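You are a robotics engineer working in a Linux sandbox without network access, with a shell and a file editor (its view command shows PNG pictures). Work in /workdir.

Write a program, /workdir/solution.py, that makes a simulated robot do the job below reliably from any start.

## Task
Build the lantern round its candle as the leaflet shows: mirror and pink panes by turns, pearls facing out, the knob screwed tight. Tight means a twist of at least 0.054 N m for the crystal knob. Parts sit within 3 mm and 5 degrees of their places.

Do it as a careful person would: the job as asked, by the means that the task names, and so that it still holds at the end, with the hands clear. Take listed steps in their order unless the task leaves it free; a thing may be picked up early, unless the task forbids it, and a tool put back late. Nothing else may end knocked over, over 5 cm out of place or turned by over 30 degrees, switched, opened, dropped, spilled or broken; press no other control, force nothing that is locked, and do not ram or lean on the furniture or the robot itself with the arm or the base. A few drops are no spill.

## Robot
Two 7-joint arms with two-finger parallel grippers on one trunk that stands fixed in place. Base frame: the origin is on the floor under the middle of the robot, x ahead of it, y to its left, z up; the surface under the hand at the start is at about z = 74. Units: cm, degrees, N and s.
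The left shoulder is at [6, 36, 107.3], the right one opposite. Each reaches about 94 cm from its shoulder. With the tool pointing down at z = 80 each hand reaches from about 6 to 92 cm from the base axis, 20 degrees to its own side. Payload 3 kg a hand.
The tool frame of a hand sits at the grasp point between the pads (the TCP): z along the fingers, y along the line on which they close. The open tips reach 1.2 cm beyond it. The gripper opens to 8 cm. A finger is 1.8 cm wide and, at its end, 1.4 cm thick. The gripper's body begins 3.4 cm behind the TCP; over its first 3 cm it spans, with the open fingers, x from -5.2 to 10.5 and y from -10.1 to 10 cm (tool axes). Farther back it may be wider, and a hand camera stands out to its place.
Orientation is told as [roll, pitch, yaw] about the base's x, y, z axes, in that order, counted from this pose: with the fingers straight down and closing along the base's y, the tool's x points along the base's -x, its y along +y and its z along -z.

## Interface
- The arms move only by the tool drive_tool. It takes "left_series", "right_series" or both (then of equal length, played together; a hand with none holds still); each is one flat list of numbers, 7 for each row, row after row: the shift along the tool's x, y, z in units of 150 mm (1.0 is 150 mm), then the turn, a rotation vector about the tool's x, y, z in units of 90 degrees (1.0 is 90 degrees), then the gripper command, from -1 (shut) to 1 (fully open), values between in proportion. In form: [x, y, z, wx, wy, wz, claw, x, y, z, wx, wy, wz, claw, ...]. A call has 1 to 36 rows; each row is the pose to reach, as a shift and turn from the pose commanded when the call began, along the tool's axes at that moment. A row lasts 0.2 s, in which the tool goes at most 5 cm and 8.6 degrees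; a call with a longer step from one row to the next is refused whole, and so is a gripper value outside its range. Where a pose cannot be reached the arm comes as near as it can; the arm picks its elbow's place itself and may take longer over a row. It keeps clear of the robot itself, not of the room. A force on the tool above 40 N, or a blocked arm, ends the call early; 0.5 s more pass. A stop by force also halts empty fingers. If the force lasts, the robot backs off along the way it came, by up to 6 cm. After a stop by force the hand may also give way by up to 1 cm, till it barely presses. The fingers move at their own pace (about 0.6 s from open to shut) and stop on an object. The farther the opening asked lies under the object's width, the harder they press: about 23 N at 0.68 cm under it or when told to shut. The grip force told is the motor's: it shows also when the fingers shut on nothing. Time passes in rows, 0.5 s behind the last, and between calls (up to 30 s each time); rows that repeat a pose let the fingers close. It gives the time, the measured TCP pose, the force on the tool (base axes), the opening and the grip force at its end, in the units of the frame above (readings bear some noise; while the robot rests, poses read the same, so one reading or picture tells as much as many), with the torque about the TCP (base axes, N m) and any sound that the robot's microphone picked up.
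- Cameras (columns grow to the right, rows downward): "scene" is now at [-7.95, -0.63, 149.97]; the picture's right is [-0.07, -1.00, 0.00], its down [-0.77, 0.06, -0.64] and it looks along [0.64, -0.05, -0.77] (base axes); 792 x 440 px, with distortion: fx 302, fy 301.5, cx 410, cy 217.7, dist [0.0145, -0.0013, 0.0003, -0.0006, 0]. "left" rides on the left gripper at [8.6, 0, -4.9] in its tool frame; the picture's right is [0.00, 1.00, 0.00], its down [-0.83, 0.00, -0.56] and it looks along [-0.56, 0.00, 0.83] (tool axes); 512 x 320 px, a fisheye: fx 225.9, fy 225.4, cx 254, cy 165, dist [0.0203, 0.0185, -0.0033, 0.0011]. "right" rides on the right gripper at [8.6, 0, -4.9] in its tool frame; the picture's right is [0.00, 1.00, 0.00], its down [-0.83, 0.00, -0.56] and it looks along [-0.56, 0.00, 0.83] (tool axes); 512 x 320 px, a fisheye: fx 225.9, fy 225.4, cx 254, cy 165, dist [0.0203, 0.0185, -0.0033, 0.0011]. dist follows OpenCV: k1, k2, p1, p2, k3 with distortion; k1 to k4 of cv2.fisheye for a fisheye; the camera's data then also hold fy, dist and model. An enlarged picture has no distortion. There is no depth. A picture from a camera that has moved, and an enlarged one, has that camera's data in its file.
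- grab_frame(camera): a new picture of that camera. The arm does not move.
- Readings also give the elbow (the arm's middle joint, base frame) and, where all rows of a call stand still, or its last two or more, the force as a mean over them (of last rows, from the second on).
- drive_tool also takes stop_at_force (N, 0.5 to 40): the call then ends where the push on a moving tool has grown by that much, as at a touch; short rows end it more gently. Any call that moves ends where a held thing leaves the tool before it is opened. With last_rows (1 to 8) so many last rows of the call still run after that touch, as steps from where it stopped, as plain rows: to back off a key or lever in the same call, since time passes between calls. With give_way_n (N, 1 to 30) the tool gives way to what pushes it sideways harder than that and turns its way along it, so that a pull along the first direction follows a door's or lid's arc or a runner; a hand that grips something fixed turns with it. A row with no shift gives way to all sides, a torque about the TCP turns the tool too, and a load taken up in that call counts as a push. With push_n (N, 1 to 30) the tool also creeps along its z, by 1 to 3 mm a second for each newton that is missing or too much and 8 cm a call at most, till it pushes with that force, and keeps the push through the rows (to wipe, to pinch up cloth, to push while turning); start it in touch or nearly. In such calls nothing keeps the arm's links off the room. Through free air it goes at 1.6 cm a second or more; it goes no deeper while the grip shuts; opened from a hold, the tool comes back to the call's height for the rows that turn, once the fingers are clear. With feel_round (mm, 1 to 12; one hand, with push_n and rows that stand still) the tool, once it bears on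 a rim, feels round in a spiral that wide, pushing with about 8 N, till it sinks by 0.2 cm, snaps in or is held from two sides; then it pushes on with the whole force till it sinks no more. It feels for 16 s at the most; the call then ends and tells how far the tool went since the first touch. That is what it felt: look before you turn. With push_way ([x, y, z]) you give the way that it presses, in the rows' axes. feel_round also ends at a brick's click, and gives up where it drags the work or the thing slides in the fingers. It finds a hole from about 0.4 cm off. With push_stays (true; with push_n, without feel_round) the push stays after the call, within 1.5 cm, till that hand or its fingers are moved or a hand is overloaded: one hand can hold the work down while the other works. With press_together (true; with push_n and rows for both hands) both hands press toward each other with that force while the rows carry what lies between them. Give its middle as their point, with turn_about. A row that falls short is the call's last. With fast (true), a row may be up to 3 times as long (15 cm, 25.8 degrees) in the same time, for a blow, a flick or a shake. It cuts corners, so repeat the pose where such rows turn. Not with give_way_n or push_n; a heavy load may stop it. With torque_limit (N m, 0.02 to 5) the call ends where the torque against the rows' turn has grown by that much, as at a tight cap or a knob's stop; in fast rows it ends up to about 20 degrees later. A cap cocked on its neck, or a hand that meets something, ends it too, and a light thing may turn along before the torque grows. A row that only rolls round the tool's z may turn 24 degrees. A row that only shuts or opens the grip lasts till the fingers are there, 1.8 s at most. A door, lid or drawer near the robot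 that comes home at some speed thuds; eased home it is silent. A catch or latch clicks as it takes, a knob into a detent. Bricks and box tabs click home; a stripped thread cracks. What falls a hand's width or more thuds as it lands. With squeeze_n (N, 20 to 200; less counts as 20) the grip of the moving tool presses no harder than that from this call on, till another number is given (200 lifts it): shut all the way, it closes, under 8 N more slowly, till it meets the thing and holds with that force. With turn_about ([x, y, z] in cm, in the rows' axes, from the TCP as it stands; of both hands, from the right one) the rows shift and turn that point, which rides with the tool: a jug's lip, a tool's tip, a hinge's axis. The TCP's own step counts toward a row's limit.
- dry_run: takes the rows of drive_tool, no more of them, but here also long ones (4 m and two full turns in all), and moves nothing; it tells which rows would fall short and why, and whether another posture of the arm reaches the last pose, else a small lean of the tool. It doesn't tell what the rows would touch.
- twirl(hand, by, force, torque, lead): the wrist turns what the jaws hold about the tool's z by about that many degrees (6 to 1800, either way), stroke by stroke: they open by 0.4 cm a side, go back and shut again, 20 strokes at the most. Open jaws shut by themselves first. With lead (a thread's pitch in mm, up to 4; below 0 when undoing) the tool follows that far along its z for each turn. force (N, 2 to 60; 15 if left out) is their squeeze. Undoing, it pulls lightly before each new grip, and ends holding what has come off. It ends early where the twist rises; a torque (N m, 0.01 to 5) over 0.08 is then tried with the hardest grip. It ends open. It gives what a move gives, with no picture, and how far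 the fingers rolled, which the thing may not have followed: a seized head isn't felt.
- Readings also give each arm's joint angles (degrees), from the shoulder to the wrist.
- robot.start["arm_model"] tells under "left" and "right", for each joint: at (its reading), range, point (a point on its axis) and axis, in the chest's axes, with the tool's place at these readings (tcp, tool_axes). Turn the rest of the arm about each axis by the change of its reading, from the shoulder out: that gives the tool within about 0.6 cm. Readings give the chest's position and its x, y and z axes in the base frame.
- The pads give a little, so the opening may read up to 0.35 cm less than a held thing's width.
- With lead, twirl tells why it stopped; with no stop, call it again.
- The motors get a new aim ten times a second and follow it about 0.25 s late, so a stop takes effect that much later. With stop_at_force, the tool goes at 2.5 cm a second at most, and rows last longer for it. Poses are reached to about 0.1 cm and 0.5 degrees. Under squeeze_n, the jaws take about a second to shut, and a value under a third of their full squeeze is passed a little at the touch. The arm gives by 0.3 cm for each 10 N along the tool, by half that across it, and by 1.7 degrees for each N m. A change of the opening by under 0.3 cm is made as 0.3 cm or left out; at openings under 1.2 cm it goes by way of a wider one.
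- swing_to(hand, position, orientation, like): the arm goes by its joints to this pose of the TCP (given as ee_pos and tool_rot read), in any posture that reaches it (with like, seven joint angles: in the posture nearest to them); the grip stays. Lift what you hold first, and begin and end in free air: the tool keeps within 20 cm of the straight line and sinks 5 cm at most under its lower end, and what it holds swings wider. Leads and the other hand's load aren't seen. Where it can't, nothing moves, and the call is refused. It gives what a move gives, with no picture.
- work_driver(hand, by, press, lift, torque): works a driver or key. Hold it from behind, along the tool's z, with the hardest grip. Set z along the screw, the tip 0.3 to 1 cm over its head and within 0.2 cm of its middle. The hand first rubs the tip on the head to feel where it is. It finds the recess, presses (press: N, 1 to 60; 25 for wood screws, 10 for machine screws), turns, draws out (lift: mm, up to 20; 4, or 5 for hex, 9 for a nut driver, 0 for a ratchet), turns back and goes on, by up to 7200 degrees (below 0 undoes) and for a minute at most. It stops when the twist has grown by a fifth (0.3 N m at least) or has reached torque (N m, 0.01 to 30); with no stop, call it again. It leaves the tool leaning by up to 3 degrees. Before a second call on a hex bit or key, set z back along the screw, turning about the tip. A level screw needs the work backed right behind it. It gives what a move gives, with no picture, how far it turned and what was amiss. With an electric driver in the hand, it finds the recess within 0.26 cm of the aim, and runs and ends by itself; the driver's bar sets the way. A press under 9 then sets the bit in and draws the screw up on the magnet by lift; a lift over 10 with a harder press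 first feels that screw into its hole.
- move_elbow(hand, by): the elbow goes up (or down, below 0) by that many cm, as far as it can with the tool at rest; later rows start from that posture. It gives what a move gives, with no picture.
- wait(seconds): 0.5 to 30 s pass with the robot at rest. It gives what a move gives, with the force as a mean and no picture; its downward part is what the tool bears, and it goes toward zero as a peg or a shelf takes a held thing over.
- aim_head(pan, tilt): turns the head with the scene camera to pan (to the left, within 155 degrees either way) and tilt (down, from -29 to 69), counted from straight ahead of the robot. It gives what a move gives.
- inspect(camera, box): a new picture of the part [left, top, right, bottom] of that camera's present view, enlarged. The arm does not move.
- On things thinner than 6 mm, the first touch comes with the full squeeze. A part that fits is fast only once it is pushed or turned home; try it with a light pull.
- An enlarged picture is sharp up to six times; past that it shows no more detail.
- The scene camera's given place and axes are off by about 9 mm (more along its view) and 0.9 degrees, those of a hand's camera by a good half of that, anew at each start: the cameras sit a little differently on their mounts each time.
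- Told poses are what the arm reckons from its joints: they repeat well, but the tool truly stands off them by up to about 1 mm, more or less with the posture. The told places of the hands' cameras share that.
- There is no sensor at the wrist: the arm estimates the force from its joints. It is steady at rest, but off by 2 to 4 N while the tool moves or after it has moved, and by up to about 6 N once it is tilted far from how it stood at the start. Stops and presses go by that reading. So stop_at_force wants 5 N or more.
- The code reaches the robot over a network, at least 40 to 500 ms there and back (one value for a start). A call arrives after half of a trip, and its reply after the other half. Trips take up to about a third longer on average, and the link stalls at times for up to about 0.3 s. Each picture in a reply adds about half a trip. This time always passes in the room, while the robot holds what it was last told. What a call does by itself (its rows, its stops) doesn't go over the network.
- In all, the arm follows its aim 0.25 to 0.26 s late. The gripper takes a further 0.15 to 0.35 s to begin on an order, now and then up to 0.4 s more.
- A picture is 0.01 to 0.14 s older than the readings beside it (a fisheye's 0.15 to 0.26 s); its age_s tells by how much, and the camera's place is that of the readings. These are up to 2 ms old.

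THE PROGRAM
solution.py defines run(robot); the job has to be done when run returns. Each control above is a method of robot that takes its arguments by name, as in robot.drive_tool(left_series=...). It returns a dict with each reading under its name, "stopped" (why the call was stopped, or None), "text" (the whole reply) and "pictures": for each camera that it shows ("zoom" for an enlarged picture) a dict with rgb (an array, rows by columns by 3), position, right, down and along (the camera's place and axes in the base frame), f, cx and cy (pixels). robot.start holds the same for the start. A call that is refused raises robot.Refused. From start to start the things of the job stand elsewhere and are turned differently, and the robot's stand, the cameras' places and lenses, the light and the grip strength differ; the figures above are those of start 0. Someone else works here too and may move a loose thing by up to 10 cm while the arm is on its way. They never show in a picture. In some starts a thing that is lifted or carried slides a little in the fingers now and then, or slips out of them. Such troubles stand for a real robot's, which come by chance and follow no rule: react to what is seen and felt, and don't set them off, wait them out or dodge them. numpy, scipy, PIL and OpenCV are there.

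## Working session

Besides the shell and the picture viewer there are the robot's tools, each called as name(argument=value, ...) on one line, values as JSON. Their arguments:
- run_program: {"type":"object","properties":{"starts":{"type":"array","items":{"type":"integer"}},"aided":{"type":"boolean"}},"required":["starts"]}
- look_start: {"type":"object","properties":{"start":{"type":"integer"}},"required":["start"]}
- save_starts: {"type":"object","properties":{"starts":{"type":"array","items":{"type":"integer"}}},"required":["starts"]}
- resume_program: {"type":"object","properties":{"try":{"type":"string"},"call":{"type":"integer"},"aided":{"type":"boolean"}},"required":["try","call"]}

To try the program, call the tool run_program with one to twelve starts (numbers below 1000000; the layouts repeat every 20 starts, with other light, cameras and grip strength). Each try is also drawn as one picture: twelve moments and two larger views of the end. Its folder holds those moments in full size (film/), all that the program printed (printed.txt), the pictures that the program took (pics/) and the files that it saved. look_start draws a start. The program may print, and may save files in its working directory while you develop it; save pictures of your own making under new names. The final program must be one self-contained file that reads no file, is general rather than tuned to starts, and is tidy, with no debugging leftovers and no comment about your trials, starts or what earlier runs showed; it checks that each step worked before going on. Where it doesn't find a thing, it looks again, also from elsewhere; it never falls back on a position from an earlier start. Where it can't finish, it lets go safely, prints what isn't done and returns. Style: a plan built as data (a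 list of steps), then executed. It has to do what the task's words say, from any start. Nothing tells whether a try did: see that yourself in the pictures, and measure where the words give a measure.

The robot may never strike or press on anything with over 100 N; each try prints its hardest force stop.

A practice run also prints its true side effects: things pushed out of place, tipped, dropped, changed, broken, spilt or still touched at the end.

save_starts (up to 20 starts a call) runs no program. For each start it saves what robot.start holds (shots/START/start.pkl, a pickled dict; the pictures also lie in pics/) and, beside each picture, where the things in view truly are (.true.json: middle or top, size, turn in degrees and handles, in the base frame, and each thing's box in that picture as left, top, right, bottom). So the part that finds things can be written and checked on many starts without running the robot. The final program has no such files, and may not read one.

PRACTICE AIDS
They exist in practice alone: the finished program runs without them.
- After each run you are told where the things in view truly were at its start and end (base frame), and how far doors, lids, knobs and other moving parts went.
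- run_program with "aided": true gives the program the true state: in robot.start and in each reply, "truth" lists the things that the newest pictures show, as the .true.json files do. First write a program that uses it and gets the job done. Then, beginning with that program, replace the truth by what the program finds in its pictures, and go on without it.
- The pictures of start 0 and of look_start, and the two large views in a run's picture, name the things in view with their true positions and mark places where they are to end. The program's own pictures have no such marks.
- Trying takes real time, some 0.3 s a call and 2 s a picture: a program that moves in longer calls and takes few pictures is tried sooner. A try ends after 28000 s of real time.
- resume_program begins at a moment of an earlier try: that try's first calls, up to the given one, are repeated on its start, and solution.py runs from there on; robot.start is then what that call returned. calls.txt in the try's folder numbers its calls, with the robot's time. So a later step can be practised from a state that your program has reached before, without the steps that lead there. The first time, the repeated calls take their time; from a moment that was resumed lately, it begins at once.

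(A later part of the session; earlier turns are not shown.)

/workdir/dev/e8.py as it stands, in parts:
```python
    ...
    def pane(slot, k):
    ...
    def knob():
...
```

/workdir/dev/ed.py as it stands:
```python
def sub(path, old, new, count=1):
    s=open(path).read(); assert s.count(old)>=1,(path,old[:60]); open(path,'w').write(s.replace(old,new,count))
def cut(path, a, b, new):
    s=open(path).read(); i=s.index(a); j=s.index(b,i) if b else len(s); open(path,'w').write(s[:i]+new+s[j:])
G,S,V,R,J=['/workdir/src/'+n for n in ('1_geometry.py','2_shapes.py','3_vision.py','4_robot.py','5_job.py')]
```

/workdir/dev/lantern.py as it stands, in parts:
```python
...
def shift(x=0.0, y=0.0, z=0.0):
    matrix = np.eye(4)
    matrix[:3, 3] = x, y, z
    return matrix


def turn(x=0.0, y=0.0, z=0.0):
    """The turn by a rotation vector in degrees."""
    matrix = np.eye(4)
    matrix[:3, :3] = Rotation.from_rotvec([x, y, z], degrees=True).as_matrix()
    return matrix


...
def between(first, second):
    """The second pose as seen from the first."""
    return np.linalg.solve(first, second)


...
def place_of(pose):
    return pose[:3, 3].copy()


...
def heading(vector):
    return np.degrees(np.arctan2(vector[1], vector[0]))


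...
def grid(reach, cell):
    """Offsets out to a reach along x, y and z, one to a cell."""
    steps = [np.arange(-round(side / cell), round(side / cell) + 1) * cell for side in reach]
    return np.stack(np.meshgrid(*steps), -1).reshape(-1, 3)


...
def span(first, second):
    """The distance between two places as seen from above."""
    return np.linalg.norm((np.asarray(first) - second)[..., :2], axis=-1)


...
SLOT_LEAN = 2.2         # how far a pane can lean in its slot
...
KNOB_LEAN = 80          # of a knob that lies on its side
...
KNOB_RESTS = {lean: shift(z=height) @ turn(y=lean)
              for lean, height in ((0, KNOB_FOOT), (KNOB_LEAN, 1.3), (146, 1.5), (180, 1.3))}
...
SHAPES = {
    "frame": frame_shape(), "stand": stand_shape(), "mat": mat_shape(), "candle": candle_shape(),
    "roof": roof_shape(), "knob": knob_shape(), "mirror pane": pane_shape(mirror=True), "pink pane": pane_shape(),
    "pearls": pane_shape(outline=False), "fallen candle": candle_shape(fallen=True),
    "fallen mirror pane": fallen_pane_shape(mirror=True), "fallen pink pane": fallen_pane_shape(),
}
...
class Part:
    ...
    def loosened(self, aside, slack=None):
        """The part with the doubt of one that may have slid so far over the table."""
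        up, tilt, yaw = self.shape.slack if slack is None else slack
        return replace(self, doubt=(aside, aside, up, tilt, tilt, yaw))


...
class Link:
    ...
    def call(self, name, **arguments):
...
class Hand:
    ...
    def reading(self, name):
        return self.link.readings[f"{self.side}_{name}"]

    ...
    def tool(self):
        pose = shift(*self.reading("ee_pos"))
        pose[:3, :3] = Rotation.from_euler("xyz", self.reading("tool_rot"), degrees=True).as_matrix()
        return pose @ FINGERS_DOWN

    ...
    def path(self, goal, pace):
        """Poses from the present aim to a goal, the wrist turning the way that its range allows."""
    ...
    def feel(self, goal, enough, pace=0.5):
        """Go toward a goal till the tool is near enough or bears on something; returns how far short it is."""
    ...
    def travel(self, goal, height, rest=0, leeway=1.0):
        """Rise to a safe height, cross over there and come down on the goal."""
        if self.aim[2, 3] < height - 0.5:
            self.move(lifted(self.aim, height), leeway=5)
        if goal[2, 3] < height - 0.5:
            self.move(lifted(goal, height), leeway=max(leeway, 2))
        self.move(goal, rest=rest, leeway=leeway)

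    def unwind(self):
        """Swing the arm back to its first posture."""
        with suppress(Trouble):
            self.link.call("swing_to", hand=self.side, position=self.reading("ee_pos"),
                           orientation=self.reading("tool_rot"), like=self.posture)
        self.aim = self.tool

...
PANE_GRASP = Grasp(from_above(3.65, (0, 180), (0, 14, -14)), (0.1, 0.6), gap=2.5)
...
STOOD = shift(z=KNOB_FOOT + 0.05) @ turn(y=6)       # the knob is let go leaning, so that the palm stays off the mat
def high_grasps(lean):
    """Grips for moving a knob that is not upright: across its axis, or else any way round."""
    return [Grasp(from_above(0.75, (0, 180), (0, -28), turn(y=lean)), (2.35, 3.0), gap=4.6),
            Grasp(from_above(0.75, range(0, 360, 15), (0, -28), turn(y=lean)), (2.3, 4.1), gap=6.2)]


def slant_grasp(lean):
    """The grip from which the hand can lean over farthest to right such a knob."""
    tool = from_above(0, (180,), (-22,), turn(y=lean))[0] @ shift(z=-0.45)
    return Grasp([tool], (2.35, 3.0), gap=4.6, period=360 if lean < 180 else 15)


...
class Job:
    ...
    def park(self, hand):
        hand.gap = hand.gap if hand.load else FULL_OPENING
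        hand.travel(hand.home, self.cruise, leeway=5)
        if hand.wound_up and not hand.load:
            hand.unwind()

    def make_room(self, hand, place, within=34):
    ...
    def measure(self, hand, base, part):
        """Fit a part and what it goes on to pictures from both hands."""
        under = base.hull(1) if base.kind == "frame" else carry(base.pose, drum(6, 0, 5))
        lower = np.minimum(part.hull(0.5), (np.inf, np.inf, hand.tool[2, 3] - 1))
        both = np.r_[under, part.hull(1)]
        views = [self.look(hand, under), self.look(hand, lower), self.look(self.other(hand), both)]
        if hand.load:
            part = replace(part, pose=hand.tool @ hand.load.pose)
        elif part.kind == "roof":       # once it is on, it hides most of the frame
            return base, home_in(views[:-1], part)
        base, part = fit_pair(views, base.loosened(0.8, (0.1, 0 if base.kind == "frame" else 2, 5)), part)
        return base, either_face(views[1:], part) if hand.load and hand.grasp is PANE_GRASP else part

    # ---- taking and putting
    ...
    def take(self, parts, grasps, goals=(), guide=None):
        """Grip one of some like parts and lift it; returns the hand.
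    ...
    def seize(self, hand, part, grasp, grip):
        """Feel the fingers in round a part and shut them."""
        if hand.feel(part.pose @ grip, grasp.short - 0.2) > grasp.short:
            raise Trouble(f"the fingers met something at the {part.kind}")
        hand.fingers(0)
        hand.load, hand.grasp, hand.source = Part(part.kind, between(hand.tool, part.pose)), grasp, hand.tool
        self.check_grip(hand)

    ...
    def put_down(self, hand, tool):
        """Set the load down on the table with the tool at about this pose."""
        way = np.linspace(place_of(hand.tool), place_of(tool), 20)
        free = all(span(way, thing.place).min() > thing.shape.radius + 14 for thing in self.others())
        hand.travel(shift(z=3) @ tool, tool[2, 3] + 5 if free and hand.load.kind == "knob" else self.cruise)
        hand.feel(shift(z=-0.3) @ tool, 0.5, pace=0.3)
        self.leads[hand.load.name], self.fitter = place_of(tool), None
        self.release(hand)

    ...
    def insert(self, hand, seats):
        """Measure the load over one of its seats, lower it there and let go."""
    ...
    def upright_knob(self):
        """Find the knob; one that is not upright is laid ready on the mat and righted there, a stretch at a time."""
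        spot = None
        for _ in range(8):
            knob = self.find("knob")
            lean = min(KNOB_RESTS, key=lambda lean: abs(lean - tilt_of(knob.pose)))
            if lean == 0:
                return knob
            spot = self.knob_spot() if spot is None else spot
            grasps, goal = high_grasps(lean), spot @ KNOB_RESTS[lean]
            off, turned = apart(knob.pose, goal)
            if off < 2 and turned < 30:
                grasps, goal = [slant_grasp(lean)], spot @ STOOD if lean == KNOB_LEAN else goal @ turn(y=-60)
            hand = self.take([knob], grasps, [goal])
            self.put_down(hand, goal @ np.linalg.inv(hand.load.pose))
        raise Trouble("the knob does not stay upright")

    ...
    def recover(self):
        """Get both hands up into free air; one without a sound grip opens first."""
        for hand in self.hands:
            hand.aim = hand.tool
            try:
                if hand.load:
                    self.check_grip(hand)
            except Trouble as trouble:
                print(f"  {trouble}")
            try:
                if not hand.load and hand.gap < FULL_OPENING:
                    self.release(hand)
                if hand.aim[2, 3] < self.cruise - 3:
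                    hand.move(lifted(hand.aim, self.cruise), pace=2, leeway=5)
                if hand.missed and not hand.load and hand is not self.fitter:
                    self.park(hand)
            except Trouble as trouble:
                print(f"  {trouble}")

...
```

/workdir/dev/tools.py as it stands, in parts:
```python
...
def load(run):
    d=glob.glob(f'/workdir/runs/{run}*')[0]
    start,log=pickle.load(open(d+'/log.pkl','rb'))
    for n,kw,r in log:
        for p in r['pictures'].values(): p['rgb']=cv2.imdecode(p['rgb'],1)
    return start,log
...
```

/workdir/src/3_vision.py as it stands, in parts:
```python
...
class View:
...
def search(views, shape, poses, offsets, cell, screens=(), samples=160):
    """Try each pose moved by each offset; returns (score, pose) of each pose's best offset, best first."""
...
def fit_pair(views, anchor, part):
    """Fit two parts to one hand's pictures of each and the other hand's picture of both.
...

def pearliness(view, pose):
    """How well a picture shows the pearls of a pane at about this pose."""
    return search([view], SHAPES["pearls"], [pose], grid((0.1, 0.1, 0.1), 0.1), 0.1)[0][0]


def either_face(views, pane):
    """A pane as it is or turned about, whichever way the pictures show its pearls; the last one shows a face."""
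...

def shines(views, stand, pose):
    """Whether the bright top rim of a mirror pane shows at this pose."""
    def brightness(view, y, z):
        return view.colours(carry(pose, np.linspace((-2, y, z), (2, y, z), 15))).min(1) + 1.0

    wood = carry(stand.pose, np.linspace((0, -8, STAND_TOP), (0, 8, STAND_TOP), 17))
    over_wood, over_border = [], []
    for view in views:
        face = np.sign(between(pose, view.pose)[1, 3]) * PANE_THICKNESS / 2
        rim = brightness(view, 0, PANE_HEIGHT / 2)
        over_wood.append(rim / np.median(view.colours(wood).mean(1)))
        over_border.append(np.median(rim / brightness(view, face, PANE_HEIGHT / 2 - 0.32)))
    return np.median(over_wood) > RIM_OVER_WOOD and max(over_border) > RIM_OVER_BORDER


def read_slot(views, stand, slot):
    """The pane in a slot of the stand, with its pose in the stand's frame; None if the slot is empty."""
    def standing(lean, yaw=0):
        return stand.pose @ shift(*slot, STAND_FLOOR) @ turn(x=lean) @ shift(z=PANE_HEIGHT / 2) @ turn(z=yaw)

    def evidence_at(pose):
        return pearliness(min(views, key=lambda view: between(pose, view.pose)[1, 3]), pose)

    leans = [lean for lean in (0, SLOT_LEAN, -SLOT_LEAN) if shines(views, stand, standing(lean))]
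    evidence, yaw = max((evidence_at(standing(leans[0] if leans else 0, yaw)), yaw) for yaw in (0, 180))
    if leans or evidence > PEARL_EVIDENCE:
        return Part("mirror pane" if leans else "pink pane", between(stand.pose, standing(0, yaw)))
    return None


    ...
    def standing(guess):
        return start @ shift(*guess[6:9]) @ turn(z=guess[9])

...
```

```bash
cd /workdir; python3 - <<'E'
import sys; sys.path.insert(0,'dev')
from ed import *
cut(V,'''def pearliness(view, pose):''','''def shines(''','''def fit_either_face(views, anchor, pane):
    """Like fit_pair, but the pane comes back turned about if the pictures clearly show it so."""
    told, turned = (fit_pair(views, anchor, replace(pane, pose=pane.pose @ turn(z=yaw))) for yaw in (0, 180))
    return turned if turned[1].share > told[1].share + 0.04 else told


''')
cut(V,'''    def evidence_at(pose):''','''    if leans or evidence > PEARL''','''    def evidence_at(pose):      # a pink pane shows its pearls from all sides, a mirror only from the front
        some = [min(views, key=lambda view: between(pose, view.pose)[1, 3])] if leans else views
        return search(some, SHAPES["pearls"], [pose], grid((0.1, 0.1, 0.1), 0.1), 0.1)[0][0]

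    leans = [lean for lean in (0, SLOT_LEAN, -SLOT_LEAN) if shines(views, stand, standing(lean))]
    evidence, yaw = max((evidence_at(standing(leans[0] if leans else 0, yaw)), yaw) for yaw in (0, 180))
''')
sub(J,'''        base, part = fit_pair(views, base.loosened(0.8, (0.1, 0 if base.kind == "frame" else 2, 5)), part)
        return base, either_face(views[1:], part) if hand.load and hand.grasp is PANE_GRASP else part
''','''        fitter = fit_either_face if hand.load and hand.grasp is PANE_GRASP else fit_pair
        return fitter(views, base.loosened(0.8, (0.1, 0 if base.kind == "frame" else 2, 5)), part)
'''.replace('fitter','method'))
sub(J,'''        if hand.feel(part.pose @ grip, grasp.short - 0.2) > grasp.short:''','''        if hand.feel(part.pose @ grip, grasp.short - 0.2, pace=0.3) > grasp.short:''')
sub(J,'''        hand.travel(hand.home, self.cruise, leeway=5)
        if hand.wound_up and not hand.load:
            hand.unwind()
''','''        hand.travel(hand.home, self.cruise, leeway=12)
        if hand.wound_up:
            hand.unwind()
''')
sub(R,'''        """Swing the arm back to its first posture."""
        with suppress(Trouble):
            self.link.call("swing_to", hand=self.side, position=self.reading("ee_pos"),
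                           orientation=self.reading("tool_rot"), like=self.posture)
''','''        """Swing the arm, which is near its home, back to its first posture there."""
        with suppress(Trouble):
            self.link.call("swing_to", hand=self.side, position=place_of(self.home).tolist(), orientation=[0, 0, 0],
                           like=self.posture)
''')
sub(J,'''                if hand.missed and not hand.load and hand is not self.fitter:''','''                if hand.wound_up and hand is not self.fitter:''')
sub(J,'''        hand.travel(shift(z=3) @ tool, tool[2, 3] + 5 if free and hand.load.kind == "knob" else self.cruise)
''','''        hand.travel(shift(z=3) @ tool, tool[2, 3] + 5 if free and hand.load.kind == "knob" else self.cruise, leeway=4)
''')
cut(J,'''            grasps, goal = high_grasps(lean), spot @ KNOB_RESTS[lean]''','''            hand = self.take([knob], grasps, [goal])''','''            rest, askew = KNOB_RESTS[lean], heading(between(spot, knob.pose)[:, 2]) * (lean < 180)
            if span(knob.place, place_of(spot)) < 2 and abs(askew) < 30:
                grasps, goal = [slant_grasp(lean)], spot @ (STOOD if lean == KNOB_LEAN else rest @ turn(y=-60))
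            else:       # a long turn would wind the wrist up, so it is made in two halves
                grasps, goal = high_grasps(lean), spot @ turn(z=askew / 2 if abs(askew) > 120 else 0) @ rest
''')
E
sed -n '/def read_slot/,/^def measure_camera/p' src/3_vision.py; grep -n "fit_pair" dev/trace.py
```

```text
def read_slot(views, stand, slot):
    """The pane in a slot of the stand, with its pose in the stand's frame; None if the slot is empty."""
    def standing(lean, yaw=0):
        return stand.pose @ shift(*slot, STAND_FLOOR) @ turn(x=lean) @ shift(z=PANE_HEIGHT / 2) @ turn(z=yaw)

    def evidence_at(pose):      # a pink pane shows its pearls from all sides, a mirror only from the front
        some = [min(views, key=lambda view: between(pose, view.pose)[1, 3])] if leans else views
        return search(some, SHAPES["pearls"], [pose], grid((0.1, 0.1, 0.1), 0.1), 0.1)[0][0]

    leans = [lean for lean in (0, SLOT_LEAN, -SLOT_LEAN) if shines(views, stand, standing(lean))]
    evidence, yaw = max((evidence_at(standing(leans[0] if leans else 0, yaw)), yaw) for yaw in (0, 180))
    if leans or evidence > PEARL_EVIDENCE:
        return Part("mirror pane" if leans else "pink pane", between(stand.pose, standing(0, yaw)))
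    return None


def measure_camera(views, frames, level, level_doubt):
45:for _n in ('scan', 'identify', 'home_in', 'fit_pair', 'read_slot', 'measure_camera'): _traced(_n)
```

```bash
cd /workdir; ls; wc -l src/*; cat build.sh
```

```text
__pycache__
build.sh
dev
layouts.txt
m.png
m2.png
m3.png
m_scene.png
old
pics
runs
shots
solution.py
src
start0
  146 src/1_geometry.py
  301 src/2_shapes.py
  317 src/3_vision.py
  209 src/4_robot.py
  739 src/5_job.py
 1712 total
#!/bin/bash
# ./build.sh            -> final solution.py ;  ./build.sh dev [extra.py] -> with logging hook
cd /workdir
cat src/*.py > dev/lantern.py
if [ "$1" = dev ]; then cat dev/lantern.py $2 dev/hook.py > solution.py; else cp dev/lantern.py solution.py; fi
python3 -m py_compile solution.py && wc -l solution.py
```

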